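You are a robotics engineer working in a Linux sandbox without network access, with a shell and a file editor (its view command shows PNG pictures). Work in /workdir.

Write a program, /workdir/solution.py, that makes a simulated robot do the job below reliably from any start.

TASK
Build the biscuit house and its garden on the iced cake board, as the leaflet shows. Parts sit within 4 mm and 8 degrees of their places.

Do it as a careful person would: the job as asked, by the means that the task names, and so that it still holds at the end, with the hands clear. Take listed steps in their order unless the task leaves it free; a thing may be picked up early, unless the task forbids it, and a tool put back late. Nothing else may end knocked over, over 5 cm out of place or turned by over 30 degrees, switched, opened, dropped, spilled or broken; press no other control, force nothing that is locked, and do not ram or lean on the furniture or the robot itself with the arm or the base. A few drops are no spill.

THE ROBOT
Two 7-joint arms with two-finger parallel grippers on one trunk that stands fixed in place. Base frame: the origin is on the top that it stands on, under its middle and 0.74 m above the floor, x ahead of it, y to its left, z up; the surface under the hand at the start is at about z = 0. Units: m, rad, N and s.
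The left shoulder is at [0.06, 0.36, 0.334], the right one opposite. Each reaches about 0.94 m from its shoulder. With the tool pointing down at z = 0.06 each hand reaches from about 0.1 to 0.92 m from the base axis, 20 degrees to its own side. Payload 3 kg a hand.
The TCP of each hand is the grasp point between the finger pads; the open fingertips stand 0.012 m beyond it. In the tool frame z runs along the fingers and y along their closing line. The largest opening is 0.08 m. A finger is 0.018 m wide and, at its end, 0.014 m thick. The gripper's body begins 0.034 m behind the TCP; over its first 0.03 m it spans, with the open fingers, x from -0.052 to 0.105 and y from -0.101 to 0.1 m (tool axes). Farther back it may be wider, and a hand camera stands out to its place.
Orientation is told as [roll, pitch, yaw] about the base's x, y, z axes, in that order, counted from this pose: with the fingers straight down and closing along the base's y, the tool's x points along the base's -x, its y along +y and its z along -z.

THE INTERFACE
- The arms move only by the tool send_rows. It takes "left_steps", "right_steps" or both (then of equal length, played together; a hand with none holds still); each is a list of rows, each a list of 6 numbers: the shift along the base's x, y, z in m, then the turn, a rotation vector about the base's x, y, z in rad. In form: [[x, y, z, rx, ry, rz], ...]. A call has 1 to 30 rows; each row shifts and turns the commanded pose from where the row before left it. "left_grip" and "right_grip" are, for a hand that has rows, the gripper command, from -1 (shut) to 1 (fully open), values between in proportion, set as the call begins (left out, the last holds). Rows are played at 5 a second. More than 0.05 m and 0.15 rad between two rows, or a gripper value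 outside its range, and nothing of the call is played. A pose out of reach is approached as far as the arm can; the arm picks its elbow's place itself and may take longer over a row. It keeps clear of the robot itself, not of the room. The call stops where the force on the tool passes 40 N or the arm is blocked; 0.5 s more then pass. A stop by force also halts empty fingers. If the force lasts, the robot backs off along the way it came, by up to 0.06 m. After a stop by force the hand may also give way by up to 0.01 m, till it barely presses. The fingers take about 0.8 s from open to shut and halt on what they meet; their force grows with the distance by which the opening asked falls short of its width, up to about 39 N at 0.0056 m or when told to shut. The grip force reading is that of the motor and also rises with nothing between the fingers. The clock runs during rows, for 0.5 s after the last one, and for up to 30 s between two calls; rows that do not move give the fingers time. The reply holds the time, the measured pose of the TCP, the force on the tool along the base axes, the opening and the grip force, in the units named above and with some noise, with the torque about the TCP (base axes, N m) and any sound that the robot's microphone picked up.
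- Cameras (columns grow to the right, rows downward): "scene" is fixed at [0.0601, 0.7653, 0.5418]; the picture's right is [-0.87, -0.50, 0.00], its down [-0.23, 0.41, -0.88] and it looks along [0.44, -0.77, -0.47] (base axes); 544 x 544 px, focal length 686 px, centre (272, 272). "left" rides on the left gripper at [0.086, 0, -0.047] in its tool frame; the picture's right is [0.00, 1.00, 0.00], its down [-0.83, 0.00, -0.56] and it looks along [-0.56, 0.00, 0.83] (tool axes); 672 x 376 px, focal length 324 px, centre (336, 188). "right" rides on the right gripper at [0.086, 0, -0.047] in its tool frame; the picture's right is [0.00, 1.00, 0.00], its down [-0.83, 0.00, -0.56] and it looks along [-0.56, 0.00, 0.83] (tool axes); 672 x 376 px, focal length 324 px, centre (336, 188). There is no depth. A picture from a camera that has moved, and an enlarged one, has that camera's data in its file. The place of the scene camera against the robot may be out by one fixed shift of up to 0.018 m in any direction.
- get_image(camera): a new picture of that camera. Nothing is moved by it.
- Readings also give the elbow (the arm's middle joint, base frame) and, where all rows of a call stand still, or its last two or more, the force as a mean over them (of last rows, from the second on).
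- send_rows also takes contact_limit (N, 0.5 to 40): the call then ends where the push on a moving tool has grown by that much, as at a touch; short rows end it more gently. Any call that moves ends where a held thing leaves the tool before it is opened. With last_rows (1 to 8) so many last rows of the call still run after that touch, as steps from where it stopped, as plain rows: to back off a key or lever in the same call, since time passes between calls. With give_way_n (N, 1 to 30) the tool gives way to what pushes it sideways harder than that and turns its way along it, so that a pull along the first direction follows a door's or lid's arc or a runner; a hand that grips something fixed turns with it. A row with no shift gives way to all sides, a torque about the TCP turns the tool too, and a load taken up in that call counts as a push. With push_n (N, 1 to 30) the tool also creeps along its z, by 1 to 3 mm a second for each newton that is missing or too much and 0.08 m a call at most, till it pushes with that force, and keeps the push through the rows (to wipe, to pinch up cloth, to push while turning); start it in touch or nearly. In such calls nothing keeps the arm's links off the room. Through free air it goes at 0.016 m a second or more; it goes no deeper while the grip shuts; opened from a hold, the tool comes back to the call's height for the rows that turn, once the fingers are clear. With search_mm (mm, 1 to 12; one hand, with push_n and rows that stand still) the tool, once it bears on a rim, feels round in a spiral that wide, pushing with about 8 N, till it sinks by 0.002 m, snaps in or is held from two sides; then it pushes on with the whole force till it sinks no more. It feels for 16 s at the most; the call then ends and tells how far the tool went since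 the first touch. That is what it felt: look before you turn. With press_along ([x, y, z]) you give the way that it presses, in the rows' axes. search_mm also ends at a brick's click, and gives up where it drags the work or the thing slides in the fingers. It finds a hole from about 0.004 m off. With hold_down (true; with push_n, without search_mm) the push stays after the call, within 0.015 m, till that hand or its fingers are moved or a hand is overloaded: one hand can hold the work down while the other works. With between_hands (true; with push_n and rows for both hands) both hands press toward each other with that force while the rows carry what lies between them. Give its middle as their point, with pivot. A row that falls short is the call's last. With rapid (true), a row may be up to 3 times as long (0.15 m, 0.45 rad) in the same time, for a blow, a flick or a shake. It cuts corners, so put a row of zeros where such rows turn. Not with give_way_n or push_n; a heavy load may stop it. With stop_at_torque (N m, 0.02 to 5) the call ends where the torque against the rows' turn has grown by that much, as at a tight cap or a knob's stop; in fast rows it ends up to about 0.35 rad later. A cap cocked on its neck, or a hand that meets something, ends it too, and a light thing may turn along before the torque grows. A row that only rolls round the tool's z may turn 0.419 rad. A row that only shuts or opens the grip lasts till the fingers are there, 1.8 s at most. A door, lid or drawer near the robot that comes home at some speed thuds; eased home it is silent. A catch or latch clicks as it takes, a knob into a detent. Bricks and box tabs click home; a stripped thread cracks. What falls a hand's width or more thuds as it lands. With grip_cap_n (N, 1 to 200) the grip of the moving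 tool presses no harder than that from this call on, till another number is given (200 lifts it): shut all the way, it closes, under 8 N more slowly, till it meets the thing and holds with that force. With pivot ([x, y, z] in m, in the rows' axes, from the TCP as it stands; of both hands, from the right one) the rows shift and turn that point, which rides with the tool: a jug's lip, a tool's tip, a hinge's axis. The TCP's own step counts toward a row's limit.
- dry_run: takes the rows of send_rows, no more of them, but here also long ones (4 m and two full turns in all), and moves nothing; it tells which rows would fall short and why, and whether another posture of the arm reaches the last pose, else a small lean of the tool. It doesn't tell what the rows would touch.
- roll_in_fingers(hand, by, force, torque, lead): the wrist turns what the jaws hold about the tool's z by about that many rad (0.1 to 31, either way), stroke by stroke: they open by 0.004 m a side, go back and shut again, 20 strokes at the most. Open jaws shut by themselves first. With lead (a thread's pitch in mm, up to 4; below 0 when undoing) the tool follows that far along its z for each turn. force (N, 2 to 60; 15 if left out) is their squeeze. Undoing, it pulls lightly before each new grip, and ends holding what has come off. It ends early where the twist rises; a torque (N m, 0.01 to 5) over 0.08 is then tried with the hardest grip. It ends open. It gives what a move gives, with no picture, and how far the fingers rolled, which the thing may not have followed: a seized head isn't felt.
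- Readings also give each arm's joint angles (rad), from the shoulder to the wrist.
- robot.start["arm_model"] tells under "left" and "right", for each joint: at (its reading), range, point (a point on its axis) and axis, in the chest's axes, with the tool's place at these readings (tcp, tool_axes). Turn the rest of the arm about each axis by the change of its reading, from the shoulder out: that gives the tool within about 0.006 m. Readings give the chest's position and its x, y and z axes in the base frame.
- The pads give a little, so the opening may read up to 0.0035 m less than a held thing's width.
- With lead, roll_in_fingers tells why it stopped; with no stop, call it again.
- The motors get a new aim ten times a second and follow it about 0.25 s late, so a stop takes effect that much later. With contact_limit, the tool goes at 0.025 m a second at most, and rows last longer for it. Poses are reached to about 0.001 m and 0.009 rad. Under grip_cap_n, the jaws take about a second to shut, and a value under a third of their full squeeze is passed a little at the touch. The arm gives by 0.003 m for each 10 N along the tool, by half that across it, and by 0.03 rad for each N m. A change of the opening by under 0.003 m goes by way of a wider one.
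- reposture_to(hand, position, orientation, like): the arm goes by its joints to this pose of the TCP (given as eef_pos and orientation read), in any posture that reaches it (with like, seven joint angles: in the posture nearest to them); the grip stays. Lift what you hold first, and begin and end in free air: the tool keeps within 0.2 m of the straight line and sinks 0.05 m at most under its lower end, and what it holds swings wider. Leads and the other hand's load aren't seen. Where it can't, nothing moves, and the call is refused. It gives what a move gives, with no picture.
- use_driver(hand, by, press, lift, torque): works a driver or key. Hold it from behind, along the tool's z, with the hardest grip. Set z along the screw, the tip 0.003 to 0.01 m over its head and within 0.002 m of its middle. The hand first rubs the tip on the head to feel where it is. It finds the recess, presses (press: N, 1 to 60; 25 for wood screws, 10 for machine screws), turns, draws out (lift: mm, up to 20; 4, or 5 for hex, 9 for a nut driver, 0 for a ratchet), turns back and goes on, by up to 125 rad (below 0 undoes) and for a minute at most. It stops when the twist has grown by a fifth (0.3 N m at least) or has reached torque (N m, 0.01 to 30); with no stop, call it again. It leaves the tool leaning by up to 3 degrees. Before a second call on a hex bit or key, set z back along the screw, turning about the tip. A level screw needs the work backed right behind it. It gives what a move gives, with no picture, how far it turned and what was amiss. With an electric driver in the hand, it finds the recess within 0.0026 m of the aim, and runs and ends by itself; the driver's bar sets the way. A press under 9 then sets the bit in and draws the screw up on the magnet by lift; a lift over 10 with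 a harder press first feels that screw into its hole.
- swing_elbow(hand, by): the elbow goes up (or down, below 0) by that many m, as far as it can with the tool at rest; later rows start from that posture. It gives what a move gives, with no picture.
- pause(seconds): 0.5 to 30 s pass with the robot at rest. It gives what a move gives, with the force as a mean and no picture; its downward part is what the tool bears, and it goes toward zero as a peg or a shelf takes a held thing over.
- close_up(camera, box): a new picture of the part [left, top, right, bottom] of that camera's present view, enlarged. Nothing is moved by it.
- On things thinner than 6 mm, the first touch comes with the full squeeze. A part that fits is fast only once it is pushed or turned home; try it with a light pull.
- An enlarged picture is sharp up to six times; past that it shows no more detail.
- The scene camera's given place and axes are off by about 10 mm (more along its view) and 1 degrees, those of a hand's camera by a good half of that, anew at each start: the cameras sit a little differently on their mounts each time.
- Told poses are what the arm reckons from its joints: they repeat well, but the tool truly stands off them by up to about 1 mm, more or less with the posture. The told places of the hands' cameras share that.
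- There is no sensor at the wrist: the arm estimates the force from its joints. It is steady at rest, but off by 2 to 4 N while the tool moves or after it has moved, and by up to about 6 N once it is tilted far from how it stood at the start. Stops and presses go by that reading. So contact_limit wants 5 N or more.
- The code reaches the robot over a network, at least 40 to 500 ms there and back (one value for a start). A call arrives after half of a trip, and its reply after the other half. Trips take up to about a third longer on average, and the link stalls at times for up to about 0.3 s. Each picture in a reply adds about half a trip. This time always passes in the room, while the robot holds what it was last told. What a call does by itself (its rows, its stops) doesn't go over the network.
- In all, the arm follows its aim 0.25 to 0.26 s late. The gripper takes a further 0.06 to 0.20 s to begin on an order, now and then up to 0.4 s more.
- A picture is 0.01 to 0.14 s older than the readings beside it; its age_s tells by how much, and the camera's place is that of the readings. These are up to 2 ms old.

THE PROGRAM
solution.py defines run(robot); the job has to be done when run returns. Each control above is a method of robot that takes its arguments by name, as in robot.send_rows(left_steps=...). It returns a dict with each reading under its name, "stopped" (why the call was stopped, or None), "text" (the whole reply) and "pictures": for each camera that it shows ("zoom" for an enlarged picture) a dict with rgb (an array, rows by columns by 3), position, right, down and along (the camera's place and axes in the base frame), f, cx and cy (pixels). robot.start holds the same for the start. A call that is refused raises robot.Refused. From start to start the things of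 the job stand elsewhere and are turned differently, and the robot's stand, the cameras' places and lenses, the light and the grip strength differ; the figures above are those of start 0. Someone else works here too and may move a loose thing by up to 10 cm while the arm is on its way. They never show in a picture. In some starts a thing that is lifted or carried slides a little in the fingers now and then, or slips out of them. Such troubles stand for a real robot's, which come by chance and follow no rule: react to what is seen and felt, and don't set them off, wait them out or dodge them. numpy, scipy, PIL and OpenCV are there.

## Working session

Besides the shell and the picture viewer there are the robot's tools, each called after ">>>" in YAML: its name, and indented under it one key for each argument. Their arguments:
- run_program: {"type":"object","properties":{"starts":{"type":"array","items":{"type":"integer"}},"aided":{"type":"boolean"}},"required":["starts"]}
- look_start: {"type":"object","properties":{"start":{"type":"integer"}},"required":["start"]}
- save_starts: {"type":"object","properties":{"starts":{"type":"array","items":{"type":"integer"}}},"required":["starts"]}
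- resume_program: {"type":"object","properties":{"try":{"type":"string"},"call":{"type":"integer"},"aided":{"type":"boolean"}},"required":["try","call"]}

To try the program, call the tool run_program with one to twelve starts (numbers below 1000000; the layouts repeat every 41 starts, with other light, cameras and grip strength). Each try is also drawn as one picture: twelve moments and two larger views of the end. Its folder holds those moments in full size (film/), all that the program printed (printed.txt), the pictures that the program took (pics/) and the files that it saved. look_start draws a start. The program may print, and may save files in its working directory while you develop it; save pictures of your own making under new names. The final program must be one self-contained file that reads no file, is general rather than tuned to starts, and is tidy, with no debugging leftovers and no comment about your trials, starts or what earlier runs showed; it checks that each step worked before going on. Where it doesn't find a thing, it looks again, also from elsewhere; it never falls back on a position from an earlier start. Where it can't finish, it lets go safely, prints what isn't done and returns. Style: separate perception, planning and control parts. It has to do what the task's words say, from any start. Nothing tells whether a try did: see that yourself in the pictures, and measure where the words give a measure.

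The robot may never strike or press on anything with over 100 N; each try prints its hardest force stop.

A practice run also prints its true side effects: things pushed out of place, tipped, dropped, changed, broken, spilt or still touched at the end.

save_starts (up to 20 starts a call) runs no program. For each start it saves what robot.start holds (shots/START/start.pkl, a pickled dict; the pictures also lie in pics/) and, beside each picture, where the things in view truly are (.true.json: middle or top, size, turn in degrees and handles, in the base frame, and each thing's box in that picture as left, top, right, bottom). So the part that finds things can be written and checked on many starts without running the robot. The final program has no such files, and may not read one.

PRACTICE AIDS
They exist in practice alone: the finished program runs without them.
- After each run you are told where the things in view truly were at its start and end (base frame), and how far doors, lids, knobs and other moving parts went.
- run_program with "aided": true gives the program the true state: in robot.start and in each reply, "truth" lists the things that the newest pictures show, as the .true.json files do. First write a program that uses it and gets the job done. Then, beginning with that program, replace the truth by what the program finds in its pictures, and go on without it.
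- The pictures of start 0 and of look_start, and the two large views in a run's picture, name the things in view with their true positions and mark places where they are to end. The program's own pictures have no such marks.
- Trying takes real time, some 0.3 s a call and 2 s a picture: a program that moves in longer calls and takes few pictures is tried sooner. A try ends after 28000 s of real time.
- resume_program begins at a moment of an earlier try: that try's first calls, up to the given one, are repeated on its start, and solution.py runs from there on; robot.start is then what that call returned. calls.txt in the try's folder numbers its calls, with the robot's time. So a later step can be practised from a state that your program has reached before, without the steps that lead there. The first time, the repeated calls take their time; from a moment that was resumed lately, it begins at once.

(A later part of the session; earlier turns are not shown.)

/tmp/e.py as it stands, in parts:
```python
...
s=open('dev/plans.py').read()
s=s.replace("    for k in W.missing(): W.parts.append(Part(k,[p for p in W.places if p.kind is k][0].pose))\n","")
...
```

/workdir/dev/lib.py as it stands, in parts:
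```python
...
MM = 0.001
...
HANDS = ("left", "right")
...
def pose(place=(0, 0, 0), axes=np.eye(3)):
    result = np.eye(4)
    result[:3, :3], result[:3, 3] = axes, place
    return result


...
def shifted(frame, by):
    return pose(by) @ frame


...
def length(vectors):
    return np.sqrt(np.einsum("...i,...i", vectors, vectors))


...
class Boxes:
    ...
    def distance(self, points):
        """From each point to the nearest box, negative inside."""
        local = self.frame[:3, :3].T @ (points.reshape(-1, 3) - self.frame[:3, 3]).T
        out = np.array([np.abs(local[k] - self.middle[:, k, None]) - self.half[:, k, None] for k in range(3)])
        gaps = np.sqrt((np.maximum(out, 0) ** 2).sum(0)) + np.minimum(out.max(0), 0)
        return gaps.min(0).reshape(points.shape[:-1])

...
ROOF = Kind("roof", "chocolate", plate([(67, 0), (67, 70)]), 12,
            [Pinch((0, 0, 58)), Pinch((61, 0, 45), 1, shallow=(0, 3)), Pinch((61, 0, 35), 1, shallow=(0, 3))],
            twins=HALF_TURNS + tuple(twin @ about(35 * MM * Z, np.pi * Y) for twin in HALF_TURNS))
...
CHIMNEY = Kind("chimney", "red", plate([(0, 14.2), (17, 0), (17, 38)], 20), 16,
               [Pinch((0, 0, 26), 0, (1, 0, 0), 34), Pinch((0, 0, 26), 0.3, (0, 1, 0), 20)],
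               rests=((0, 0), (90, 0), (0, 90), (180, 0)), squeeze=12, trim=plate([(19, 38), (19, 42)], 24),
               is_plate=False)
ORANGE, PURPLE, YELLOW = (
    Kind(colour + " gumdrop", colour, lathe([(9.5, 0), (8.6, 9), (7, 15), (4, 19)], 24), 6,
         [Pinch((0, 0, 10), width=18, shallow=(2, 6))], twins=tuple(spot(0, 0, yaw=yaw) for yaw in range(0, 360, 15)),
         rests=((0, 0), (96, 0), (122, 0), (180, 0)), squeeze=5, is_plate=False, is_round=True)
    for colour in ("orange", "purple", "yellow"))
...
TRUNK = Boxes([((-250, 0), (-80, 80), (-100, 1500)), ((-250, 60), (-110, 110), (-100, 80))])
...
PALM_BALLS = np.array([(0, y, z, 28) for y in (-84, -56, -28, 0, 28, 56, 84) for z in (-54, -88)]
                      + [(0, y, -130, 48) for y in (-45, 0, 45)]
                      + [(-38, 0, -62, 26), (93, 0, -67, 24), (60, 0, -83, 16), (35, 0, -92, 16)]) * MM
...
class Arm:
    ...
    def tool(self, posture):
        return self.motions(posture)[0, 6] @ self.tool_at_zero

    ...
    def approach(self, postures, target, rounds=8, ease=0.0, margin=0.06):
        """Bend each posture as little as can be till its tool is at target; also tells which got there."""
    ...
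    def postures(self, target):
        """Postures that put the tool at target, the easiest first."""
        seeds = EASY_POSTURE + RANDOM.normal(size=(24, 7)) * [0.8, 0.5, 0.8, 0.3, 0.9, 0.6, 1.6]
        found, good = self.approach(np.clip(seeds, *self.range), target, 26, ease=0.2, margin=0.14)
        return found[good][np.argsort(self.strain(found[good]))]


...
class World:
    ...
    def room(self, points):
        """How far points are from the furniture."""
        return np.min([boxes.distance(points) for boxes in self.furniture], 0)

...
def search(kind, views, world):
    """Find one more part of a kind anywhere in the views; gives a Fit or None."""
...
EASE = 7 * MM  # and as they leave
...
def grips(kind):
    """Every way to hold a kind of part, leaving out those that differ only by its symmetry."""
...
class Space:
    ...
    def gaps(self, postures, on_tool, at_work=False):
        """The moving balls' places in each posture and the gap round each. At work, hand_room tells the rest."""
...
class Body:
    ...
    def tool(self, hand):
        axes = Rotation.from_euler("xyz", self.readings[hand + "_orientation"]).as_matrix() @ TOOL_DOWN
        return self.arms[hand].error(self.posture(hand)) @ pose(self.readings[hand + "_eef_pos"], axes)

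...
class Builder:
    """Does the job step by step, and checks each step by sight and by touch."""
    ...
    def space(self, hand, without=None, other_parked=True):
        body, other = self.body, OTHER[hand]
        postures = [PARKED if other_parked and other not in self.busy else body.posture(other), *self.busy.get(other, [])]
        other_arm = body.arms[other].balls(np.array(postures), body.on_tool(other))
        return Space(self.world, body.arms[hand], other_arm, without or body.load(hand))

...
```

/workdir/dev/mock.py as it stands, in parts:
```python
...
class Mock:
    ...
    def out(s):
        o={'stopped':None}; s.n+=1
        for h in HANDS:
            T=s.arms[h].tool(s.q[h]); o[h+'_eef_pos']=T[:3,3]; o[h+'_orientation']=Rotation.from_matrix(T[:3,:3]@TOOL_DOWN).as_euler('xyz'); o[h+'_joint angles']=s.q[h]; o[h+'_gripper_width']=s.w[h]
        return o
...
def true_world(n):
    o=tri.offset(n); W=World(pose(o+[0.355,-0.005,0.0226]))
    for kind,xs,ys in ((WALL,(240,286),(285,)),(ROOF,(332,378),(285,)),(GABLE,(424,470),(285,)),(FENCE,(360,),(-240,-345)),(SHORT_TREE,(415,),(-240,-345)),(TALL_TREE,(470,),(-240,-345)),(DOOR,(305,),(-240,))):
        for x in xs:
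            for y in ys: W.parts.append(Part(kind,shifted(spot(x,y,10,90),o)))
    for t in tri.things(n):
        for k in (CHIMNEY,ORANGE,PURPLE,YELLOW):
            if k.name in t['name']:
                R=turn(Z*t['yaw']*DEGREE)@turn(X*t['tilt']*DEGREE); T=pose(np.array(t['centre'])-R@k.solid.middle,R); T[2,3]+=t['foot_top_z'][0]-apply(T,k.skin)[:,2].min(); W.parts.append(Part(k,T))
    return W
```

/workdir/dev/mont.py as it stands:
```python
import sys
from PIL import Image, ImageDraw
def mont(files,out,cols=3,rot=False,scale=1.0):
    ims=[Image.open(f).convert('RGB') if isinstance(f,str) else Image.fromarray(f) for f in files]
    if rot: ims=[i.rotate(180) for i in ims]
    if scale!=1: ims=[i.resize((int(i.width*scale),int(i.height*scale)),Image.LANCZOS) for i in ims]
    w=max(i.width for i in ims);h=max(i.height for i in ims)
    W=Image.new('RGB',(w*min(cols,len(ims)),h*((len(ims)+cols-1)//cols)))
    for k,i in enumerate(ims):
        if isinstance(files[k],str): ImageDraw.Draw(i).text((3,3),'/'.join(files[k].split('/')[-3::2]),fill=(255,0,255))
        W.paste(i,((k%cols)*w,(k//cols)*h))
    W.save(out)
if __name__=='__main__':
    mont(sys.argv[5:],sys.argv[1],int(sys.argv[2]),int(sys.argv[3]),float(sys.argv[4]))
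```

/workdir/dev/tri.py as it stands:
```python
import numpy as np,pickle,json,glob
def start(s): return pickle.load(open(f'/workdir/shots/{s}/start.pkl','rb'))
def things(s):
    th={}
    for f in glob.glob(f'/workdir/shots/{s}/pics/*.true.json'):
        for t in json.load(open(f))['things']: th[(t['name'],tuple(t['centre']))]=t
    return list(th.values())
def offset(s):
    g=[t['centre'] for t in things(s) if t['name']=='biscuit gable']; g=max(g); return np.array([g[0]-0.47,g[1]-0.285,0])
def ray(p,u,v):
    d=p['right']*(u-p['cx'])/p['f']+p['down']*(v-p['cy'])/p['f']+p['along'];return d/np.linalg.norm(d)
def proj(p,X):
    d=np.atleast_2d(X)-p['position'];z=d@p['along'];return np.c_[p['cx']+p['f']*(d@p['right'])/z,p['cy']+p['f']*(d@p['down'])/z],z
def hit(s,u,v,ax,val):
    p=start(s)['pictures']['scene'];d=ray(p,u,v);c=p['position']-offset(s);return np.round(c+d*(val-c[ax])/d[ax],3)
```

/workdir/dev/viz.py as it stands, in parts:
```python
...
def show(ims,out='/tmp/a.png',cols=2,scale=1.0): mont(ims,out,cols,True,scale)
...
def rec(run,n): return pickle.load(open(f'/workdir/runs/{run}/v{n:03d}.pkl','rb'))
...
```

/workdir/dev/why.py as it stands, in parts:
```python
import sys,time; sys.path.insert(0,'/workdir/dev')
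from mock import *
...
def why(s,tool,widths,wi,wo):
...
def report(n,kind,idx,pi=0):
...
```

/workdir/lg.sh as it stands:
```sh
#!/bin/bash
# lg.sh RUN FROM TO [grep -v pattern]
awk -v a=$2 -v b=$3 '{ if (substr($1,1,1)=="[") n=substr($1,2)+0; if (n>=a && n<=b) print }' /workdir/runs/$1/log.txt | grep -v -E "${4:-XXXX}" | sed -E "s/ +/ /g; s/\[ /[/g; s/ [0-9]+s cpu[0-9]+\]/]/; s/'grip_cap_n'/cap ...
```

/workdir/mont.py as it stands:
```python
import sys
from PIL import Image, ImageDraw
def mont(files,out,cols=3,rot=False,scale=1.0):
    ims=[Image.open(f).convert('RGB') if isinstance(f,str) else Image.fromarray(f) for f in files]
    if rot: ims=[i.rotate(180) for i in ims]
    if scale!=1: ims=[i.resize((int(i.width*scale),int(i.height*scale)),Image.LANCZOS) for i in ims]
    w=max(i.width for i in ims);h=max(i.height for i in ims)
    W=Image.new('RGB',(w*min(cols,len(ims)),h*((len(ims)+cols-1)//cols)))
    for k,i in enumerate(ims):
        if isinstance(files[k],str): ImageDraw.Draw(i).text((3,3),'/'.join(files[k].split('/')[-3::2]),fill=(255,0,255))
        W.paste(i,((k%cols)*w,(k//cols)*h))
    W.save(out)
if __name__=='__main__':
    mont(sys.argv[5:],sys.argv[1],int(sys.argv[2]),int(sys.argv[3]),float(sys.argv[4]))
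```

View /tmp/a.png

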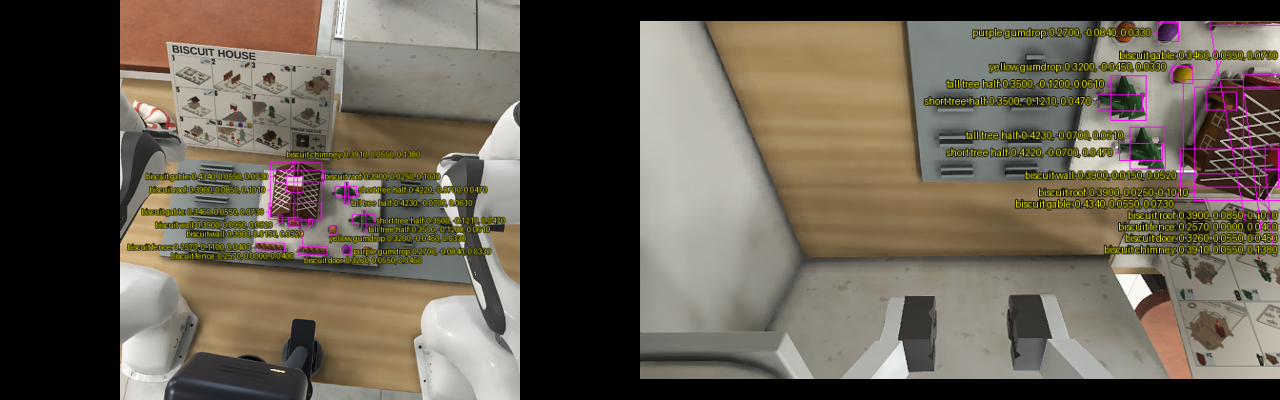

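```bash
cd /workdir; ./lg.sh 012_start0 416 445 "repost" 190 | head -32; echo ...; ./lg.sh 012_start0 525 541 "view" 170 | head -20; echo; ./lg.sh 012_start1 452 464 "XXX" 190
```

```text
[421] view 102 right f 1282 eye [0.481 -0.445 0.237] along [0.05 0.06 -1. ]
[421] fit_resting orange gumdrop [495.5 -431.3 -0.1] [-0. -0. 3.] sup 1.00 n 103 rough 0.18 doubt 2.07
[424] view 103 right f 1179 eye [0.623 -0.312 0.159] along [-0.54 -0.53 -0.65]
[424] fit_resting orange gumdrop [495.5 -431.3 -0.1] [-0. -0. 3.] sup 0.68 n 103 rough 0.44 doubt 2.07
[428] view 104 right f 1475 eye [0.5 -0.262 0.255] along [-0.01 -0.56 -0.83]
[428] fit_resting orange gumdrop [495.5 -431.3 -0.1] [-0. -0. 3.] sup 0.54 n 103 rough 0.56 doubt 2.07
[428] !! advance the orange gumdrop is not where it was
[428] >> advance orange gumdrop 3
[428] >> seek 
[431] view 105 right f 324 eye [0.481 -0.444 0.248] along [0.05 0.06 -1. ]
[433] view 106 right f 324 eye [0.489 -0.45 0.247] along [0.01 0.08 -1. ]
[436] view 107 right f 324 eye [0.544 -0.268 0.27 ] along [-0.15 -0.54 -0.83]
[438] view 108 right f 324 eye [0.456 -0.266 0.27 ] along [0.14 -0.55 -0.82]
[438] fit_resting orange gumdrop [506. -520.4 -0.1] [-0. -0. 1.] sup 1.00 n 182 rough 0.14 doubt 1.61
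[438] search orange gumdrop [506. -520.4 -0.1] [-0. -0. 1.] sup 1.00 n 182 rough 0.14 doubt 1.61
[438] >> review 
[440] view 109 right f 1194 eye [0.445 -0.274 0.197] along [0.27 -0.49 -0.83]
[443] view 110 right f 930 eye [0.5 -0.447 0.171] along [0.01 0.33 -0.94]
[443] fit_resting purple gumdrop [506.6 -389.4 0.1] [-0. -0. -0.6] sup 0.98 n 84 rough 0.15 doubt 2.38
...
[525] repost left [0.49 -0.42 0.08 2.45 -0.06 1.23 -0.05] dq 0.01 [-0.9 -0.8 0.6] w 0.0246 
[526] repost left [0.1 -1.05 0. 2.72 0. 1.45 0.1 ] dq 0.00 [-0.3 -0.7 -0.1] w 0.0246 
[527] repost left [0.46 -0.08 0.11 2.13 0.04 0.84 -0.18] dq 0.04 [-0.7 -1.1 0. ] w 0.0246 
[528] repost left [0.83 0.89 0.22 1.53 0.09 0.24 -0.46] dq 0.06 [-2.2 -1.6 0.5] w 0.0246 
[529] repost left [1. 1.23 0.14 0.86 0.05 0.54 -0.34] dq 0.05 [-2.6 -1.4 0.4] w 0.0246 
[531] repost left [0.8 0.89 0.25 1.53 0.02 0.23 -0.42] dq 0.01 [-1.8 -1.1 0.5] w 0.0246 
[532] repost left [0.45 -0.08 0.13 2.13 0.01 0.84 -0.16] dq 0.03 [-1.1 -0.7 0.6] w 0.0246 
[533] repost left [0.1 -1.05 0. 2.72 0. 1.45 0.1 ] dq 0.01 [-0.3 -0. 0.1] w 0.0246 
[533] !! advance there is no free route for the right arm
[533] >> advance orange gumdrop 1
[534] repost left [0.47 -0.08 0.1 2.12 0.05 0.84 -0.18] dq 0.08 [-0.7 -1.7 0.3] w 0.0246 
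[535] repost left [0.83 0.89 0.22 1.53 0.1 0.24 -0.47] dq 0.06 [-1.7 -1.4 0.3] w 0.0246 
[536] repost left [1. 1.23 0.13 0.86 0.06 0.54 -0.34] dq 0.06 [-2.7 -1.1 -0. ] w 0.0246 
[538] repost left [0.8 0.89 0.25 1.53 0.03 0.23 -0.42] dq 0.01 [-1.8 -1.5 0.3] w 0.0246 
[539] repost left [0.45 -0.08 0.12 2.13 0.01 0.84 -0.16] dq 0.04 [-0.8 -1. 0.1] w 0.0246 
[540] repost left [0.1 -1.05 0. 2.72 0. 1.45 0.1 ] dq 0.01 [-0.4 -0.7 0.2] w 0.0246 
[540] !! advance there is no free route for the right arm
[540] >> advance orange gumdrop 1
[541] repost left [0.47 -0.08 0.1 2.12 0.06 0.84 -0.19] dq 0.08 [-0.2 -1.9 0.6] w 0.0246 

[452] repost right [0.19 -0.96 0.21 2.67 0.17 1.41 0.28] dq 0.00 [0.3 0.9 0.5] w 0.0336 
[453] repost right [0.21 -0.3 0.06 2.48 0.11 1.08 0.14] dq 0.01 [0.6 0.4 0.4] w 0.0336 
[454] repost right [0.24 0.36 -0.08 2.29 0.06 0.76 -0.01] dq 0.02 [0.9 -0.1 -0.1] w 0.0336 
[455] repost right [0.12 0.35 -0.16 2.31 0.02 0.75 -0.18] dq 0.03 [0.4 -1. -0.5] w 0.0336 
[456] view 107 right f 839 eye [0.455 -0.398 0.154] along [0.33 0.04 -0.94]
[457] rows right 6 [-7. 0.2 -24.6 -0.9 2.5 6.5] -> [0.5225, -0.388, 0.057] [-0.002, 0.26, 0.124] F [-0.6, -1.0, 0.1] w 0.0336 0.1 
[458] rows right 23 [-10.4 -1.7 -38.4 2.2 2.9 -3.3] {lim: 7} -> [0.5105, -0.3901, 0.0184] [0.0, 0.269, 0.124] F [-0.2, -2.9, 0.1] w 0.0336 0.1 
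[459] rows right 9 [0. 0. 0. 0. 0. 0.] {cap: 5, 'right_grip': -1.0} -> [0.5107, -0.3904, 0.0174] [0.002, 0.269, 0.122] F [-1.0, -2.7, 0.0] w 0.0176 4.4 
[460] rows right 13 [1.3 0.8 61.2 -0.3 -6.5 -0.3] -> [0.5116, -0.3895, 0.079] [-0.002, 0.26, 0.122] F [0.2, -2.1, 0.7] w 0.0176 4.5 
[460] >> come_to right [271.3 -133.6 41.3] [0. 15. 45.] goal [269.7 -135.2 22.6] [0. 0. 30.]
[461] repost right [0.55 -0.22 0.01 2.89 -0.1 0.57 -0.13] dq 0.02 [-0.2 -0.3 0.1] w 0.0176 
[462] repost right [0.69 -0.02 0.13 2.83 0.02 0.59 0.02] dq 0.03 [0.4 0.9 -0. ] w 0.0176 
[463] view 108 right f 698 eye [0.219 -0.186 0.166] along [0.23 0.23 -0.95]
[463] !! advance there is no place to look from
[463] >> advance orange gumdrop 3
[463] >> come_to right [271.3 -133.6 41.3] [0. 15. 45.] goal [269.7 -135.2 22.6] [0. 0. 30.]
[464] repost right [0.7 -0.02 0.12 2.83 0.02 0.59 0.02] dq 0.04 [0.6 0.6 0.1] w 0.0176 
```

```bash
cd /workdir; ./lg.sh 012_start0 168 186 "repost|view" 220; echo; ./lg.sh 012_start1 318 333 "repost|view" 220; python dev/tv.py 012_start0 | cut -d' ' -f1-40 | sed -E 's/old.*new//; s/ +/ /g' | cut -c1-120
```

```text
[171] track door [48, 49] [324.8 54.4 77.3] [-0.6 0.2 -90.2] sup 1.00 n 22 rough 0.13 doubt 1.43 moved [0.2 -1.1 -1.1] [-0.5 -0.1 -0. ]
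[172] rows right 8 [0.6 0.4 -37.7 -2.7 -10.1 1.6] -> [0.3235, 0.0543, 0.0703] [-0.002, 0.534, 3.14] F [-0.3, 0.9, 0.6] w 0.0292 12.0 
[173] rows right 10 [-0.6 0.9 -17.1 0.1 2. 1.1] {lim: 7} -> [0.3228, 0.0558, 0.0603] [-0.002, 0.534, 3.14] F [1.8, 1.1, 1.0] w 0.0292 12.0 TOUCH row 8
[174] rows right 10 [0.1 -0.6 48.9 0.1 2. 1.1] -> [0.3231, 0.054, 0.1094] [-0.002, 0.534, 3.14] F [-0.7, 0.4, -3.0] w 0.0292 12.1 
[174] !! advance it met something on the way down
[174] >> advance door 1
[174] >> come_to right [323.5 54.8 56.9] [-0. 30. 180.] goal [325.7 54.7 22.6] [0. 0. -90.1]
[179] track door [50, 51] [326. 53.8 82.6] [1.3 -0.4 -90.9] sup 0.96 n 51 rough 0.23 doubt 0.98 moved [0.4 -0.5 -0.1] [1.2 -0.4 -0.8]
[180] rows right 8 [0.4 0.6 -38.9 7.6 23.1 14.6] -> [0.3233, 0.0551, 0.0736] [-0.007, 0.508, -3.129] F [-1.2, 1.6, 1.7] w 0.0292 11.9 
[181] rows right 10 [0.7 0.3 -16.3 3.4 -2.8 -2.1] {lim: 7} -> [0.3243, 0.0555, 0.0574] [-0.012, 0.517, -3.133] F [-0.2, 1.9, 3.0] w 0.0292 11.6 
[182] rows right 4 [0. 0. 0. 0. 0. 0.] {cap: 15, 'right_grip': -0.08} -> [0.3243, 0.0558, 0.0578] [-0.012, 0.515, -3.133] F [-0.5, 0.0, 2.8] w 0.0368 0.1 
[183] rows right 15 [-35.5 -0.1 60.3 0. 0. 0. ] -> [0.2889, 0.0551, 0.1175] [-0.012, 0.517, -3.133] F [0.9, 1.7, -2.8] w 0.0368 0.1 
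[185] track door [52, 53] [325.8 54.7 22.6] [-0.5 -0. -89.6] sup 0.82 n 23 rough 0.27 doubt 1.36 moved [0. 0.1 -0. ] [-0.5 -0. 0.5]
[185] >> advance roof 2
[185] >> take left [378.2 284.4 9.6] [-0.2 -0. 90. ] grip [1. 0. 61.] tool [0. 15. -90.] q [0.3 0.1 -0. 2.8 -0.7 0.4 -0.6]
[186] rows left 4 [0. 0. 0. 0. 0. 0.] {cap: 15, 'left_grip': -0.45} -> [0.379, 0.248, 0.1846] [0.0, -0.801, -1.831] F [-2.5, -2.0, 1.9] w 0.0221 0.1 
[186] >> come_to left [378.1 283.6 70.5] [0. 15. -90.] goal False

[321] track short tree half [77, 78] [348.9 -121.1 78.6] [0.3 -0.2 89.8] sup 0.98 n 175 rough 0.07 doubt 0.99 moved [-0.3 0.2 -0. ] [0.3 -0.1 -0.2]
[322] rows left 8 [0.6 1. -39. -3.6 -5. 3.1] -> [0.3499, -0.1197, 0.0834] [0.01, -0.002, -1.569] F [0.1, 0.1, -0.8] w 0.0054 13.8 
[323] rows left 9 [0.5 -0.1 -16.2 -1.6 4.9 3.2] {lim: 7} -> [0.3509, -0.1198, 0.0746] [0.009, -0.002, -1.569] F [0.7, -0.8, 1.4] w 0.0054 13.9 TOUCH row 7
[324] rows left 10 [-0.5 0. 48.6 -1.6 3.9 3.2] -> [0.3501, -0.1195, 0.1236] [-0.002, -0.009, -1.56] F [1.4, -0.3, -2.0] w 0.0054 12.9 
[324] !! advance it met something on the way down
[324] >> advance short tree half 1
[324] >> come_to left [349.7 -119.9 66.7] [0. -0. -90.] goal [349.7 -120.3 22.6] [0. 0. 90.]
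[333] track short tree half [79, 80] [349.5 -119.9 78. ] [0.3 -0.2 89.8] sup 0.98 n 176 rough 0.06 doubt 1.00 moved [0. -0. 0.] [-0. -0. -0.]
063 door [22, 25, 24, 23, 3, 20] [-0.5 -0.5 0.3] yaw +0.5 tilt 0.2/0 sup 0.97 n 158 r 0.17 d 0.8
063 fence [22, 26, 24, 25, 21, 23] [-0.9 -0.4 -0.3] yaw +0.1 tilt 0.3/0 sup 0.96 n 333 r 0.19 d 0.7
063 gable [14, 16, 17, 15] [ 0.6 -0.6 -0.6] yaw -0.2 tilt 0.3/0 sup 0.92 n 582 r 0.23 d 0.6
063 roof [11, 14, 16, 17, 15] [ 0.8 -0.5 -0.6] yaw +0.0 tilt 0.2/0 sup 0.98 n 560 r 0.13 d 0.6
063 short tree half [26, 21, 23, 25, 24, 20] [-0.7 -0.7 -0.2] yaw -0.3 tilt 1.1/0 sup 0.85 n 279 r 0.38 d 0.7
063 tall tree half [23, 26, 25, 24] [-0. -1.3 -2.3] yaw +0.2 tilt 0.9/0 sup 0.87 n 294 r 0.37 d 1.0
063 wall [15, 16, 17, 14] [ 0.6 -0.2 -0.3] yaw -0.1 tilt 0.3/0 sup 0.99 n 490 r 0.18 d 0.8
078 wall [28, 29] [-0.3 -0.7 -0.6] yaw -0.6 tilt 0.3/0 sup 1.00 n 341 r 0.09 d 1.0
084 wall [30, 31] [-0. -0.3 -0.8] yaw -0.5 tilt 0.4/0 sup 1.00 n 346 r 0.09 d 0.7
100 wall [33, 34] [ 0.1 -0.8 -0.5] yaw -0.2 tilt 0.6/1 sup 1.00 n 293 r 0.11 d 0.8
106 wall [35, 36] [ 0.3 -0.8 -0.4] yaw +0.3 tilt 0.5/0 sup 1.00 n 236 r 0.08 d 0.8
124 gable [38, 39] [-0.9 0.4 -0.9] yaw +0.1 tilt 0.3/0 sup 1.00 n 256 r 0.12 d 1.0
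131 gable [40, 41] [-0. -0.6 -0.4] yaw -0.3 tilt 0.4/0 sup 1.00 n 175 r 0.14 d 0.8
148 gable [43, 44] [-0.2 -0.2 -1. ] yaw -0.3 tilt 0.3/0 sup 1.00 n 383 r 0.12 d 0.9
155 gable [45, 46] [ 0.1 -0.7 -0.8] yaw -0.2 tilt 0.1/0 sup 0.98 n 263 r 0.14 d 0.7
171 door [48, 49] [ 1.1 -0.7 -0.2] yaw -0.2 tilt 0.6/0 sup 1.00 n 22 r 0.13 d 1.4
179 door [50, 51] [-0.5 -1. 0.1] yaw -0.9 tilt 1.4/1 sup 0.96 n 51 r 0.23 d 1.0
185 door [52, 53] [ 0. -1.3 0.1] yaw +0.4 tilt 0.5/0 sup 0.82 n 23 r 0.27 d 1.4
204 roof [55, 56] [-0.4 -0.9 -0.2] yaw +0.0 tilt 49.6/50 sup 0.98 n 249 r 0.10 d 0.8
210 roof [57, 58] [ 0.1 -1.1 -0.5] yaw -0.3 tilt 49.9/50 sup 0.94 n 350 r 0.16 d 0.8
232 roof [60, 61] [-0.6 -1. -0.9] yaw -0.1 tilt 49.5/50 sup 0.99 n 357 r 0.07 d 0.9
238 roof [62, 63] [-0.6 -0.6 -0.7] yaw -0.1 tilt 50.0/50 sup 1.00 n 341 r 0.07 d 0.8
261 chimney [67, 68] [ 0. -1. -0.5] yaw -0.3 tilt 0.7/0 sup 0.84 n 118 r 0.26 d 0.9
267 chimney [69, 70] [ 0.4 -0.4 -1.4] yaw -1.0 tilt 0.2/2 sup 1.00 n 192 r 0.17 d 0.7
282 short tree half [72, 73] [-0.4 -0.8 -0.8] yaw -0.4 tilt 0.2/0 sup 0.98 n 143 r 0.10 d 1.0
288 short tree half [74, 75] [-0.8 -0.4 -0.7] yaw +0.7 tilt 0.9/0 sup 0.98 n 131 r 0.14 d 1.0
305 short tree half [77, 78] [-0.7 -0.2 -0.7] yaw -1.2 tilt 0.5/0 sup 0.99 n 115 r 0.10 d 1.1
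311 short tree half [79, 80] [-0.8 -0.4 -0.7] yaw -0.7 tilt 0.7/0 sup 1.00 n 140 r 0.11 d 0.9
325 tall tree half [82, 83] [-0.6 -0.5 0. ] yaw -0.7 tilt 0.2/0 sup 0.99 n 149 r 0.10 d 1.1
331 tall tree half [84, 85] [-0.5 -1.3 -1.2] yaw -1.1 tilt 0.2/0 sup 0.94 n 51 r 0.20 d 1.4
347 tall tree half [87, 88] [-0.6 -0.7 -0.8] yaw -0.1 tilt 0.4/0 sup 0.98 n 221 r 0.13 d 0.9
354 tall tree half [89, 90] [-0. 0.2 -1.1] yaw -0.8 tilt 0.8/0 sup 0.97 n 171 r 0.19 d 1.0
372 fence [92, 93] [-0.3 -0.3 -0.9] yaw -1.1 tilt 0.5/0 sup 1.00 n 159 r 0.09 d 0.9
378 fence [94, 95] [-0.5 -0.2 -0.7] yaw -0.3 tilt 0.9/0 sup 0.99 n 116 r 0.09 d 1.1
400 fence [97, 98] [-0.7 0.1 -0.6] yaw -0.5 tilt 0.1/0 sup 0.99 n 133 r 0.08 d 1.1
406 fence [99, 100] [-0.7 0. -1. ] yaw +0.3 tilt 0.9/0 sup 1.00 n 163 r 0.11 d 1.0
473 purple gumdrop [114, 115] [ 0. -0.5 -0.3] yaw -69.4 tilt 0.6/0 sup 1.00 n 41 r 0.16 d 1.0
511 yellow gumdrop [125, 126] [ 0. -1.2 -0.5] yaw -50.3 tilt 0.3/0 sup 1.00 n 62 r 0.11 d 0.9
```

```bash
cd /workdir; cat > dev/rowerr.py <<'E'
import re,sys,numpy as np
from scipy.spatial.transform import Rotation as R
np.set_printoptions(suppress=True,precision=2,linewidth=200)
num=lambda s:np.array([float(x) for x in re.findall(r'-?\d+\.?\d*',s)])
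D=[]
for run in sys.argv[1:]:
    last={}
    for l in open(f'/workdir/runs/{run}/log.txt'):
        if 'repost' in l: last.pop(l.split('repost')[1].split()[0],None)
        m=re.search(r'^\[(\d+).*rows (\w+) (\d+) \[(.*?)\] (\{.*?\}) -> \[(.*?)\] \[(.*?)\] F \[(.*?)\](.*)',l)
        if not m: continue
        h=m[2]; s=num(m[4]); p=num(m[6])*1e3; o=R.from_euler('xyz',num(m[7])); e=None
        if h in last and 'stopped' not in m[9]:
            p0,o0,e0=last[h]; e=np.r_[p-p0-s[:3],(o*o0.inv()).as_rotvec()*1e3-s[3:]]
            D.append(('lim' if 'contact' in m[5] else 'grip' if 'grip' in m[5] else 'plain',e,e0,s,run,m[1]))
        last[h]=p,o,e
for k in ('lim','grip','plain'):
    E=np.array([d[1] for d in D if d[0]==k]); print(k,len(E),'mean',E.mean(0),'sd',E.std(0),'max',abs(E).max(0))
A=np.array([np.r_[d[1],d[3]] for d in D if d[0]=='lim'])
for i in (0,1,3,4,5):
    ok=abs(A[:,6+i])<(2 if i<3 else 20); print(i,np.polyfit(A[ok,6+i],A[ok,i],1),np.corrcoef(A[ok,6+i],A[ok,i])[0,1].round(2))
A=np.array([np.r_[d[1],d[2]] for d in D if d[0]=='grip' and d[2] is not None])
for i in range(6): print('grip vs prev',i,np.polyfit(A[:,6+i],A[:,i],1),np.corrcoef(A[:,6+i],A[:,i])[0,1].round(2))
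E
python dev/rowerr.py 012_start0 012_start1 012_start2; grep -h "stopped in" runs/012_start0/log.txt | head -1 | sed 's/.*stopped in//'
```

```text
lim 101 mean [-0.05  0.02  0.1  -0.32 -0.41  0.67] sd [0.53 0.65 0.61 2.77 3.17 3.09] max [1.6  2.   1.7  7.53 7.69 8.09]
grip 112 mean [ 0.02  0.01 -0.14  0.12  0.11 -0.18] sd [0.19 0.21 0.36 2.21 2.14 2.05] max [ 1.   1.1  2.1 10.   9.   9. ]
plain 98 mean [-0.05  0.02 -0.05 -0.27 -0.07  0.11] sd [0.45 0.48 0.55 1.77 2.08 2.07] max [1.1  1.5  1.3  6.22 7.06 5.74]
0 [-0.01  0.  ] -0.01
1 [ 0.05 -0.03] 0.07
3 [ 0.39 -0.52] 0.39
4 [ 0.42 -0.54] 0.37
5 [0.38 0.42] 0.36
grip vs prev 0 [-0.19  0.  ] -0.5
grip vs prev 1 [-0.04  0.01] -0.11
grip vs prev 2 [-0.22 -0.12] -0.32
grip vs prev 3 [-0.38 -0.01] -0.39
grip vs prev 4 [-0.15  0.06] -0.2
grip vs prev 5 [-0.17 -0.07] -0.23
 row 8 (right hand)': "the force on the tool changed by as much as was asked; the commanded pose now lies on the row's line, as far along as the tool got"}
```

```bash
cd /workdir; cat > /tmp/p.py <<'E'
import sys; sys.path.insert(0,'/workdir/dev')
from why import *
rank=['tilt','hand','handway','ik','ikway','arm','OK']
def rep(n,kind,idx):
    m=Mock(n); b=Builder(m); W=b.world=true_world(n); done=[]
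    for pl in W.places[:idx]:
        ps=[p for p in W.parts if p.kind is pl.kind and p not in done]
        if ps: ps[0].pose=pl.pose; done.append(ps[0])
    p=[p for p in W.parts if p.kind is kind and p not in done][0]; print(n,kind.name,fmt(p.pose))
    for h in HANDS:
        s=b.space(h,p,True); out=[]
        for g in grips(kind):
            t=max((why(s,T,(g.width+EASE,g.width),-.065*T[:3,2],Z*(max(kind.sinks,25)+35)*MM) for T in [p.pose@tw@g.tool for tw in kind.twins]),key=rank.index)
            if rank.index(t)>1: out.append('%.0f/%.2f:%s'%(np.degrees(np.arctan2(g.tool[0,2]+g.tool[1,2],-g.tool[2,2])),g.cost,t))
        print(h,*out)
print([(round(np.degrees(np.arctan2(g.tool[0,2],-g.tool[2,2]))),g.cost) for g in grips(YELLOW)][::2])
rep(7,YELLOW,16); rep(11,ORANGE,14); rep(16,CHIMNEY,7); rep(5,CHIMNEY,7)
report(5,ROOF,5);report(5,ROOF,6)
E
python /tmp/p.py | sed -E 's/ +/ /g'
```

```text
[(0, 0.12), (-15, 0.12), (-30, 0.12), (-45, 0.12), (-60, 0.12), (-75, 0.12), (-90, 0.12), (-105, 0.12), (-120, 0.12), (-135, 0.12), (-150, 0.12), (-165, 0.12), (-180, 0.12), (165, 0.12), (150, 0.12), (135, 0.12), (120, 0.12), (105, 0.12), (90, 0.12), (75, 0.12), (60, 0.12), (45, 0.12), (30, 0.12), (15, 0.12)]
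7 yellow gumdrop [ 559.4 -238.7 3.5] [ 96. 0. -82.]
left
right
11 orange gumdrop [ 194.5 -342.7 5.9] [ 122. 0. -146.]
left
right
16 chimney [ 517.6 -401.2 2.9] [ 17. -0. -125.]
left
right
5 chimney [ 94. -238. 0.] [ 0. 0. -80.]
left 0/0.00:arm 15/0.00:arm 30/0.00:arm 45/0.00:arm 60/0.00:arm -30/0.00:arm -15/0.00:arm 0/0.30:arm -15/0.30:arm -30/0.30:arm -45/0.30:arm -60/0.30:ik 30/0.30:arm 15/0.30:arm
right 0/0.00:ik 15/0.00:ik 30/0.00:ikway 45/0.00:ik 60/0.00:ik -30/0.00:ik -15/0.00:ik 0/0.30:ik -15/0.30:ik -30/0.30:ik -45/0.30:arm -60/0.30:arm 30/0.30:ik 15/0.30:ik
5 roof [282. 185. 10.] [ 0. 0. 90.]
 left [ 1. 0. 61.] [-0.26 0. -0.97] y [0. 1. 0.] arm OK
 left [ 1. 0. 61.] [-0.5 0. -0.87] y [0. 1. 0.] OK hand
 left [-2. 0. 61.] [ 0.5 0. -0.87] y [0. 1. 0.] OK hand
 left [-1. 0. 61.] [ 0.26 0. -0.97] y [0. 1. 0.] OK OK
 left [61. 0. 48.] [ 0. 0. -1.] y [0. 1. 0.] OK hand
 left [62. 0. 48.] [-0.26 0. -0.97] y [0. 1. 0.] OK OK
 left [63. 0. 51.] [-0.26 0. -0.97] y [0. 1. 0.] OK OK
 left [62. 0. 48.] [-0.5 0. -0.87] y [0. 1. 0.] OK OK
 left [64. 0. 50.] [-0.5 0. -0.87] y [0. 1. 0.] OK OK
 left [64. 0. 50.] [-0.5 0. -0.87] y [-0. -1. -0.] OK arm
 left [63. 0. 47.] [-0.71 0. -0.71] y [0. 1. 0.] OK arm
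 left [65. 0. 49.] [-0.71 0. -0.71] y [0. 1. 0.] OK arm
 left [64. 0. 46.] [-0.97 0. -0.26] y [0. 1. 0.] OK hand
 left [67. 0. 47.] [-0.97 0. -0.26] y [0. 1. 0.] OK hand
 left [63. 0. 43.] [-0.71 0. 0.71] y [-0. -1. -0.] OK hand
 left [65. 0. 41.] [-0.71 0. 0.71] y [-0. -1. -0.] OK hand
 left [61. 0. 41.] [ 0. 0. -1.] y [0. 1. 0.] OK hand
 left [61. 0. 41.] [ 0. 0. -1.] y [-0. -1. -0.] OK hand
 left [63. 0. 41.] [-0.26 0. -0.97] y [0. 1. 0.] OK hand
 left [62. 0. 38.] [-0.5 0. -0.87] y [0. 1. 0.] OK hand
 left [64. 0. 40.] [-0.5 0. -0.87] y [0. 1. 0.] OK OK
 left [63. 0. 37.] [-0.71 0. -0.71] y [0. 1. 0.] OK arm
 left [67. 0. 37.] [-0.97 0. -0.26] y [0. 1. 0.] OK hand
 left [67. 0. 33.] [-0.97 0. 0.26] y [-0. -1. -0.] OK hand
 left [63. 0. 33.] [-0.71 0. 0.71] y [-0. -1. -0.] OK arm
 left [65. 0. 31.] [-0.71 0. 0.71] y [-0. -1. -0.] OK arm
 left [62. 0. 32.] [-0.5 0. 0.87] y [0. 1. 0.] OK hand
 left [64. 0. 30.] [-0.5 0. 0.87] y [0. 1. 0.] OK arm
 left [62. 0. 32.] [-0.5 0. 0.87] y [-0. -1. -0.] OK hand
 left [64. 0. 30.] [-0.5 0. 0.87] y [-0. -1. -0.] OK OK
 left [63. 0. 29.] [-0.26 0. 0.97] y [-0. -1. -0.] OK hand
 left [61. 0. 29.] [-0. 0. 1.] y [0. 1. 0.] OK hand
 left [61. 0. 29.] [-0. 0. 1.] y [-0. -1. -0.] OK hand
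 right [ 0. 0. 61.] [ 0. 0. -1.] y [0. 1. 0.] arm OK
 right [ 1. 0. 61.] [-0.26 0. -0.97] y [0. 1. 0.] OK OK
 right [ 1. 0. 61.] [-0.5 0. -0.87] y [0. 1. 0.] OK hand
 right [-2. 0. 61.] [ 0.5 0. -0.87] y [0. 1. 0.] OK hand
 right [-1. 0. 61.] [ 0.26 0. -0.97] y [0. 1. 0.] OK OK
 right [61. 0. 48.] [ 0. 0. -1.] y [0. 1. 0.] OK hand
 right [61. 0. 51.] [ 0. 0. -1.] y [0. 1. 0.] OK hand
 right [61. 0. 48.] [ 0. 0. -1.] y [-0. -1. -0.] OK hand
 right [61. 0. 51.] [ 0. 0. -1.] y [-0. -1. -0.] OK hand
 right [62. 0. 48.] [-0.26 0. -0.97] y [0. 1. 0.] OK OK
 right [63. 0. 51.] [-0.26 0. -0.97] y [0. 1. 0.] OK OK
 right [62. 0. 48.] [-0.5 0. -0.87] y [0. 1. 0.] OK OK
 right [64. 0. 50.] [-0.5 0. -0.87] y [0. 1. 0.] OK OK
 right [63. 0. 47.] [-0.71 0. -0.71] y [0. 1. 0.] OK ikway
 right [65. 0. 49.] [-0.71 0. -0.71] y [0. 1. 0.] OK ikway
 right [64. 0. 46.] [-0.87 0. -0.5 ] y [0. 1. 0.] ik OK
 right [66. 0. 48.] [-0.87 0. -0.5 ] y [0. 1. 0.] ik OK
 right [64. 0. 46.] [-0.87 0. -0.5 ] y [-0. -1. -0.] hand OK
 right [66. 0. 48.] [-0.87 0. -0.5 ] y [-0. -1. -0.] hand OK
 right [60. 0. 48.] [ 0.26 0. -0.97] y [-0. -1. -0.] OK hand
 right [59. 0. 51.] [ 0.26 0. -0.97] y [-0. -1. -0.] OK hand
 right [61. 0. 41.] [ 0. 0. -1.] y [0. 1. 0.] OK hand
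 right [61. 0. 41.] [ 0. 0. -1.] y [-0. -1. -0.] OK hand
 right [63. 0. 41.] [-0.26 0. -0.97] y [0. 1. 0.] OK hand
 right [62. 0. 38.] [-0.5 0. -0.87] y [0. 1. 0.] OK hand
 right [64. 0. 40.] [-0.5 0. -0.87] y [0. 1. 0.] OK OK
 right [62. 0. 32.] [-0.5 0. 0.87] y [-0. -1. -0.] OK hand
 right [64. 0. 30.] [-0.5 0. 0.87] y [-0. -1. -0.] OK OK
 right [63. 0. 29.] [-0.26 0. 0.97] y [-0. -1. -0.] OK hand
 right [61. 0. 29.] [-0. 0. 1.] y [0. 1. 0.] OK hand
 right [61. 0. 29.] [-0. 0. 1.] y [-0. -1. -0.] OK hand
5 roof [328. 185. 10.] [ 0. 0. 90.]
 left [ 0. 0. 61.] [ 0. 0. -1.] y [0. 1. 0.] OK hand
 left [ 1. 0. 61.] [-0.26 0. -0.97] y [0. 1. 0.] OK hand
 left [ 1. 0. 61.] [-0.5 0. -0.87] y [0. 1. 0.] OK hand
 left [-1. 0. 61.] [ 0.26 0. -0.97] y [0. 1. 0.] OK hand
 left [61. 0. 48.] [ 0. 0. -1.] y [0. 1. 0.] OK hand
 left [61. 0. 51.] [ 0. 0. -1.] y [0. 1. 0.] OK hand
 left [61. 0. 48.] [ 0. 0. -1.] y [-0. -1. -0.] OK hand
 left [62. 0. 48.] [-0.26 0. -0.97] y [0. 1. 0.] OK hand
 left [63. 0. 51.] [-0.26 0. -0.97] y [0. 1. 0.] OK hand
 left [62. 0. 48.] [-0.26 0. -0.97] y [-0. -1. -0.] OK hand
 left [62. 0. 48.] [-0.5 0. -0.87] y [0. 1. 0.] OK hand
 left [64. 0. 50.] [-0.5 0. -0.87] y [0. 1. 0.] OK hand
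 left [64. 0. 50.] [-0.5 0. -0.87] y [-0. -1. -0.] OK hand
 left [63. 0. 47.] [-0.71 0. -0.71] y [0. 1. 0.] OK handway
 left [65. 0. 49.] [-0.71 0. -0.71] y [0. 1. 0.] OK handway
 left [63. 0. 47.] [-0.71 0. -0.71] y [-0. -1. -0.] OK handway
 left [65. 0. 49.] [-0.71 0. -0.71] y [-0. -1. -0.] OK handway
 left [64. 0. 46.] [-0.87 0. -0.5 ] y [0. 1. 0.] OK arm
 left [66. 0. 48.] [-0.87 0. -0.5 ] y [0. 1. 0.] OK arm
 left [63. 0. 43.] [-0.71 0. 0.71] y [-0. -1. -0.] OK hand
 left [65. 0. 41.] [-0.71 0. 0.71] y [-0. -1. -0.] OK hand
 left [60. 0. 48.] [ 0.26 0. -0.97] y [-0. -1. -0.] OK hand
 left [59. 0. 51.] [ 0.26 0. -0.97] y [-0. -1. -0.] OK hand
 left [61. 0. 38.] [ 0. 0. -1.] y [0. 1. 0.] OK hand
 left [61. 0. 41.] [ 0. 0. -1.] y [0. 1. 0.] OK hand
 left [61. 0. 38.] [ 0. 0. -1.] y [-0. -1. -0.] OK hand
 left [63. 0. 41.] [-0.26 0. -0.97] y [0. 1. 0.] OK hand
 left [62. 0. 38.] [-0.5 0. -0.87] y [0. 1. 0.] OK hand
 left [64. 0. 40.] [-0.5 0. -0.87] y [0. 1. 0.] OK hand
 left [63. 0. 37.] [-0.71 0. -0.71] y [0. 1. 0.] OK arm
 left [65. 0. 39.] [-0.71 0. -0.71] y [0. 1. 0.] OK arm
 left [65. 0. 39.] [-0.71 0. -0.71] y [-0. -1. -0.] OK arm
 left [65. 0. 31.] [-0.71 0. 0.71] y [0. 1. 0.] OK arm
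 left [63. 0. 33.] [-0.71 0. 0.71] y [-0. -1. -0.] OK arm
 left [65. 0. 31.] [-0.71 0. 0.71] y [-0. -1. -0.] OK arm
 left [62. 0. 32.] [-0.5 0. 0.87] y [-0. -1. -0.] OK hand
 left [64. 0. 30.] [-0.5 0. 0.87] y [-0. -1. -0.] OK hand
 left [63. 0. 29.] [-0.26 0. 0.97] y [-0. -1. -0.] OK hand
 left [61. 0. 32.] [-0. 0. 1.] y [0. 1. 0.] OK hand
 left [61. 0. 29.] [-0. 0. 1.] y [0. 1. 0.] OK hand
 left [61. 0. 32.] [-0. 0. 1.] y [-0. -1. -0.] OK hand
 left [61. 0. 29.] [-0. 0. 1.] y [-0. -1. -0.] OK hand
 right [ 1. 0. 61.] [-0.26 0. -0.97] y [0. 1. 0.] OK hand
 right [ 1. 0. 61.] [-0.5 0. -0.87] y [0. 1. 0.] OK hand
 right [-2. 0. 61.] [ 0.5 0. -0.87] y [0. 1. 0.] OK hand
 right [-1. 0. 61.] [ 0.26 0. -0.97] y [0. 1. 0.] OK hand
 right [61. 0. 48.] [ 0. 0. -1.] y [0. 1. 0.] OK hand
 right [61. 0. 51.] [ 0. 0. -1.] y [0. 1. 0.] OK hand
 right [61. 0. 48.] [ 0. 0. -1.] y [-0. -1. -0.] OK hand
 right [61. 0. 51.] [ 0. 0. -1.] y [-0. -1. -0.] OK hand
 right [62. 0. 48.] [-0.26 0. -0.97] y [0. 1. 0.] OK hand
 right [63. 0. 51.] [-0.26 0. -0.97] y [0. 1. 0.] OK hand
 right [62. 0. 48.] [-0.5 0. -0.87] y [0. 1. 0.] OK hand
 right [64. 0. 50.] [-0.5 0. -0.87] y [0. 1. 0.] OK hand
 right [63. 0. 47.] [-0.71 0. -0.71] y [0. 1. 0.] OK handway
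 right [65. 0. 49.] [-0.71 0. -0.71] y [0. 1. 0.] OK handway
 right [60. 0. 48.] [ 0.26 0. -0.97] y [-0. -1. -0.] OK hand
 right [59. 0. 51.] [ 0.26 0. -0.97] y [-0. -1. -0.] OK hand
 right [61. 0. 38.] [ 0. 0. -1.] y [0. 1. 0.] OK hand
 right [61. 0. 41.] [ 0. 0. -1.] y [0. 1. 0.] OK hand
 right [61. 0. 38.] [ 0. 0. -1.] y [-0. -1. -0.] OK hand
 right [61. 0. 41.] [ 0. 0. -1.] y [-0. -1. -0.] OK hand
 right [63. 0. 41.] [-0.26 0. -0.97] y [0. 1. 0.] OK hand
 right [62. 0. 38.] [-0.5 0. -0.87] y [0. 1. 0.] OK hand
 right [64. 0. 40.] [-0.5 0. -0.87] y [0. 1. 0.] OK hand
 right [62. 0. 32.] [-0.5 0. 0.87] y [-0. -1. -0.] OK hand
 right [64. 0. 30.] [-0.5 0. 0.87] y [-0. -1. -0.] OK hand
 right [63. 0. 29.] [-0.26 0. 0.97] y [-0. -1. -0.] OK hand
 right [61. 0. 32.] [-0. 0. 1.] y [0. 1. 0.] OK hand
 right [61. 0. 29.] [-0. 0. 1.] y [0. 1. 0.] OK hand
 right [61. 0. 32.] [-0. 0. 1.] y [-0. -1. -0.] OK hand
 right [61. 0. 29.] [-0. 0. 1.] y [-0. -1. -0.] OK hand
```

```bash
cd /workdir; grep -h -A8 "take.*" runs/012_start?/log.txt | grep -E "grip_cap_n': 12" | sed -E 's/.*\] w/w/' ; grep -h -E "grip_cap_n': (12|5)," runs/012_start?/log.txt | sed -E "s/.*grip_cap_n': ([0-9]+).*\] w/\1 w/" | tr '\n' ';'; cat >> dev/why.py <<'E'
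def blame(s,T,ways):
    P=s.arm.postures(T)[:8]
    if not len(P): return
    A=[s.arm.approach(P,shifted(T,w)) for w in ways]; ok=A[0][1]&A[1][1]
    if not ok.any(): return
    Q=np.stack([A[0][0],P,A[1][0]],1)[ok]; best=None
    for q in Q:
        c,gp=s.gaps(q,PALM_BALLS,True); i,j=np.unravel_index(gp.argmin(),gp.shape); pt=c[i,j]; d=length(s.other_arm[:,:3]-pt)-s.other_arm[:,3]
        o=dict(trunk=TRUNK.distance(pt[None])[0],other=d.min(),room=s.world.room(pt[None])[0],sup=s.world.supports.distance(pt[None])[0] if j<11 else 9,cloud=s.tree.query(pt)[0] if j<11 else 9)
        k=min(o,key=o.get); r=(round(gp[i,j]*1e3),'stage %d ball %d %s %.0f(%d)'%(i,j,k,o[k]*1e3,d.argmin()),pt.round(2).tolist(),q[1].round(1).tolist())
        best=max(best or r,r)
    return best
def setup(n,kind,idx):
    b=Builder(Mock(n)); W=b.world=true_world(n); done=[]
    for pl in W.places[:idx]:
        ps=[p for p in W.parts if p.kind is pl.kind and p not in done]
        if ps: ps[0].pose=pl.pose; done.append(ps[0])
    return b,W,[p for p in W.parts if p.kind is kind and p not in done][0]
E
sed -i "s/T\[2,3\]+=t\['foot_top_z'\]\[0\]-apply(T,k.skin)\[:,2\].min()/T[2,3]-=(apply(T,k.skin)[:,2]-W.floor(apply(T,k.skin))).min()/" dev/mock.py
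cat > /tmp/p.py <<'E'
import sys; sys.path.insert(0,'/workdir/dev')
from why import *
b,W,p=setup(5,ROOF,6); out=[]
for h in HANDS:
    s=b.space(h,p)
    for g in grips(ROOF):
        for tw in ROOF.twins:
            T=shifted(W.places[6].pose@tw@g.tool,.002*Z); ways=(.057*Z,-.07*T[:3,2])
            if why(s,T,(.006,.013),*ways)=='arm': out.append((blame(s,T,ways),h))
for o in sorted([o for o in out if o[0]])[-3:]: print(o)
b,W,p=setup(5,CHIMNEY,7); out=[]
for h in HANDS:
    s=b.space(h,p)
    for g in grips(CHIMNEY):
        for tw in CHIMNEY.twins:
            T=p.pose@tw@g.tool; ways=(-.065*T[:3,2],.06*Z)
            if why(s,T,(g.width+EASE,g.width),*ways)=='arm': out.append((blame(s,T,ways),h))
for o in sorted([o for o in out if o[0]])[-5:]: print(o)
E
python /tmp/p.py | sed -E 's/ +/ /g'
```

```text
w 0.0214 11.3 
w 0.0365 10.0 
12 w 0.0214 11.3 ;5 w 0.0166 6.2 ;5 w 0.0166 6.4 ;12 w 0.023 10.3 ;5 w 0.0176 4.4 ;12 w 0.0365 10.0 ;5 w 0.0165 7.6 ;5 w 0.017 3.9 ;5 w 0.017 5.4 ;((1, 'stage 2 ball 9 trunk 57(6)', [0.05, 0.1, 0.25], [1.1, 0.3, 0.2, 2.6, -2.4, 0.9, 0.8]), 'left')
((1, 'stage 2 ball 9 trunk 57(6)', [0.05, 0.1, 0.25], [1.1, 0.3, 0.2, 2.6, -2.4, 0.9, 0.8]), 'left')
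((1, 'stage 2 ball 9 trunk 57(6)', [0.05, 0.1, 0.25], [1.3, 0.3, -0.1, 2.6, -2.4, 0.8, -2.3]), 'left')
((-30, 'stage 2 ball 7 other 32(6)', [0.1, -0.18, 0.32], [1.0, 0.7, 0.4, 2.0, 0.5, 0.6, 1.1]), 'left')
((-24, 'stage 2 ball 9 other 32(6)', [0.08, -0.17, 0.33], [1.4, 0.6, 0.1, 2.1, -0.5, 0.1, 0.5]), 'left')
((-18, 'stage 1 ball 11 other 10(0)', [0.15, -0.31, 0.07], [1.0, 0.8, 0.4, 1.9, 0.8, 0.8, 0.8]), 'left')
((-11, 'stage 1 ball 29 other 13(1)', [0.1, -0.28, 0.13], [1.0, 0.7, 0.4, 2.0, -2.0, 0.2, -1.4]), 'left')
((-10, 'stage 0 ball 27 trunk 38(6)', [0.03, -0.11, 0.17], [0.8, 0.8, 0.7, 2.1, -2.6, 0.5, -0.9]), 'left')
```

```bash
cd /workdir; cat > /tmp/p.py <<'E'
import sys; sys.path.insert(0,'/workdir/dev')
from viz import *
ims=[]
for run in ('012_start0','009_start5'):
  for n in range(len(glob.glob(f'runs/{run}/v*.pkl'))):
    d=rec(run,n); p=d['picture']
    if p['f']>400: continue
    uv,z=tri.proj({k:np.array(v) for k,v in p.items() if k!='rgb'},[0,0,.08])
    if z[0]>0 and 30<uv[0,0]<640 and 20<uv[0,1]<360:
        im=cv2.imdecode(p['rgb'],1).copy()
        for h in (0,.08,.2,.3):
            q=tri.proj({k:np.array(v) for k,v in p.items() if k!='rgb'},[[0,-.08,h],[0,0,h],[0,.08,h]])[0]
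            cv2.polylines(im,[np.int32(q)],False,(255,0,0),1); cv2.circle(im,tuple(np.int32(q[1]).tolist()),3,(255,255,0),-1)
        ims.append(im); print(run,n,np.round(p['position'],2))
show(ims[:4],cols=2,scale=.8)
E
python /tmp/p.py
```

```text
012_start0 18 [0.31 0.12 0.27]
012_start0 19 [0.16 0.06 0.32]
012_start0 22 [ 0.31 -0.09  0.27]
009_start5 14 [ 0.28 -0.02  0.27]
009_start5 18 [ 0.09 -0.3   0.41]
```

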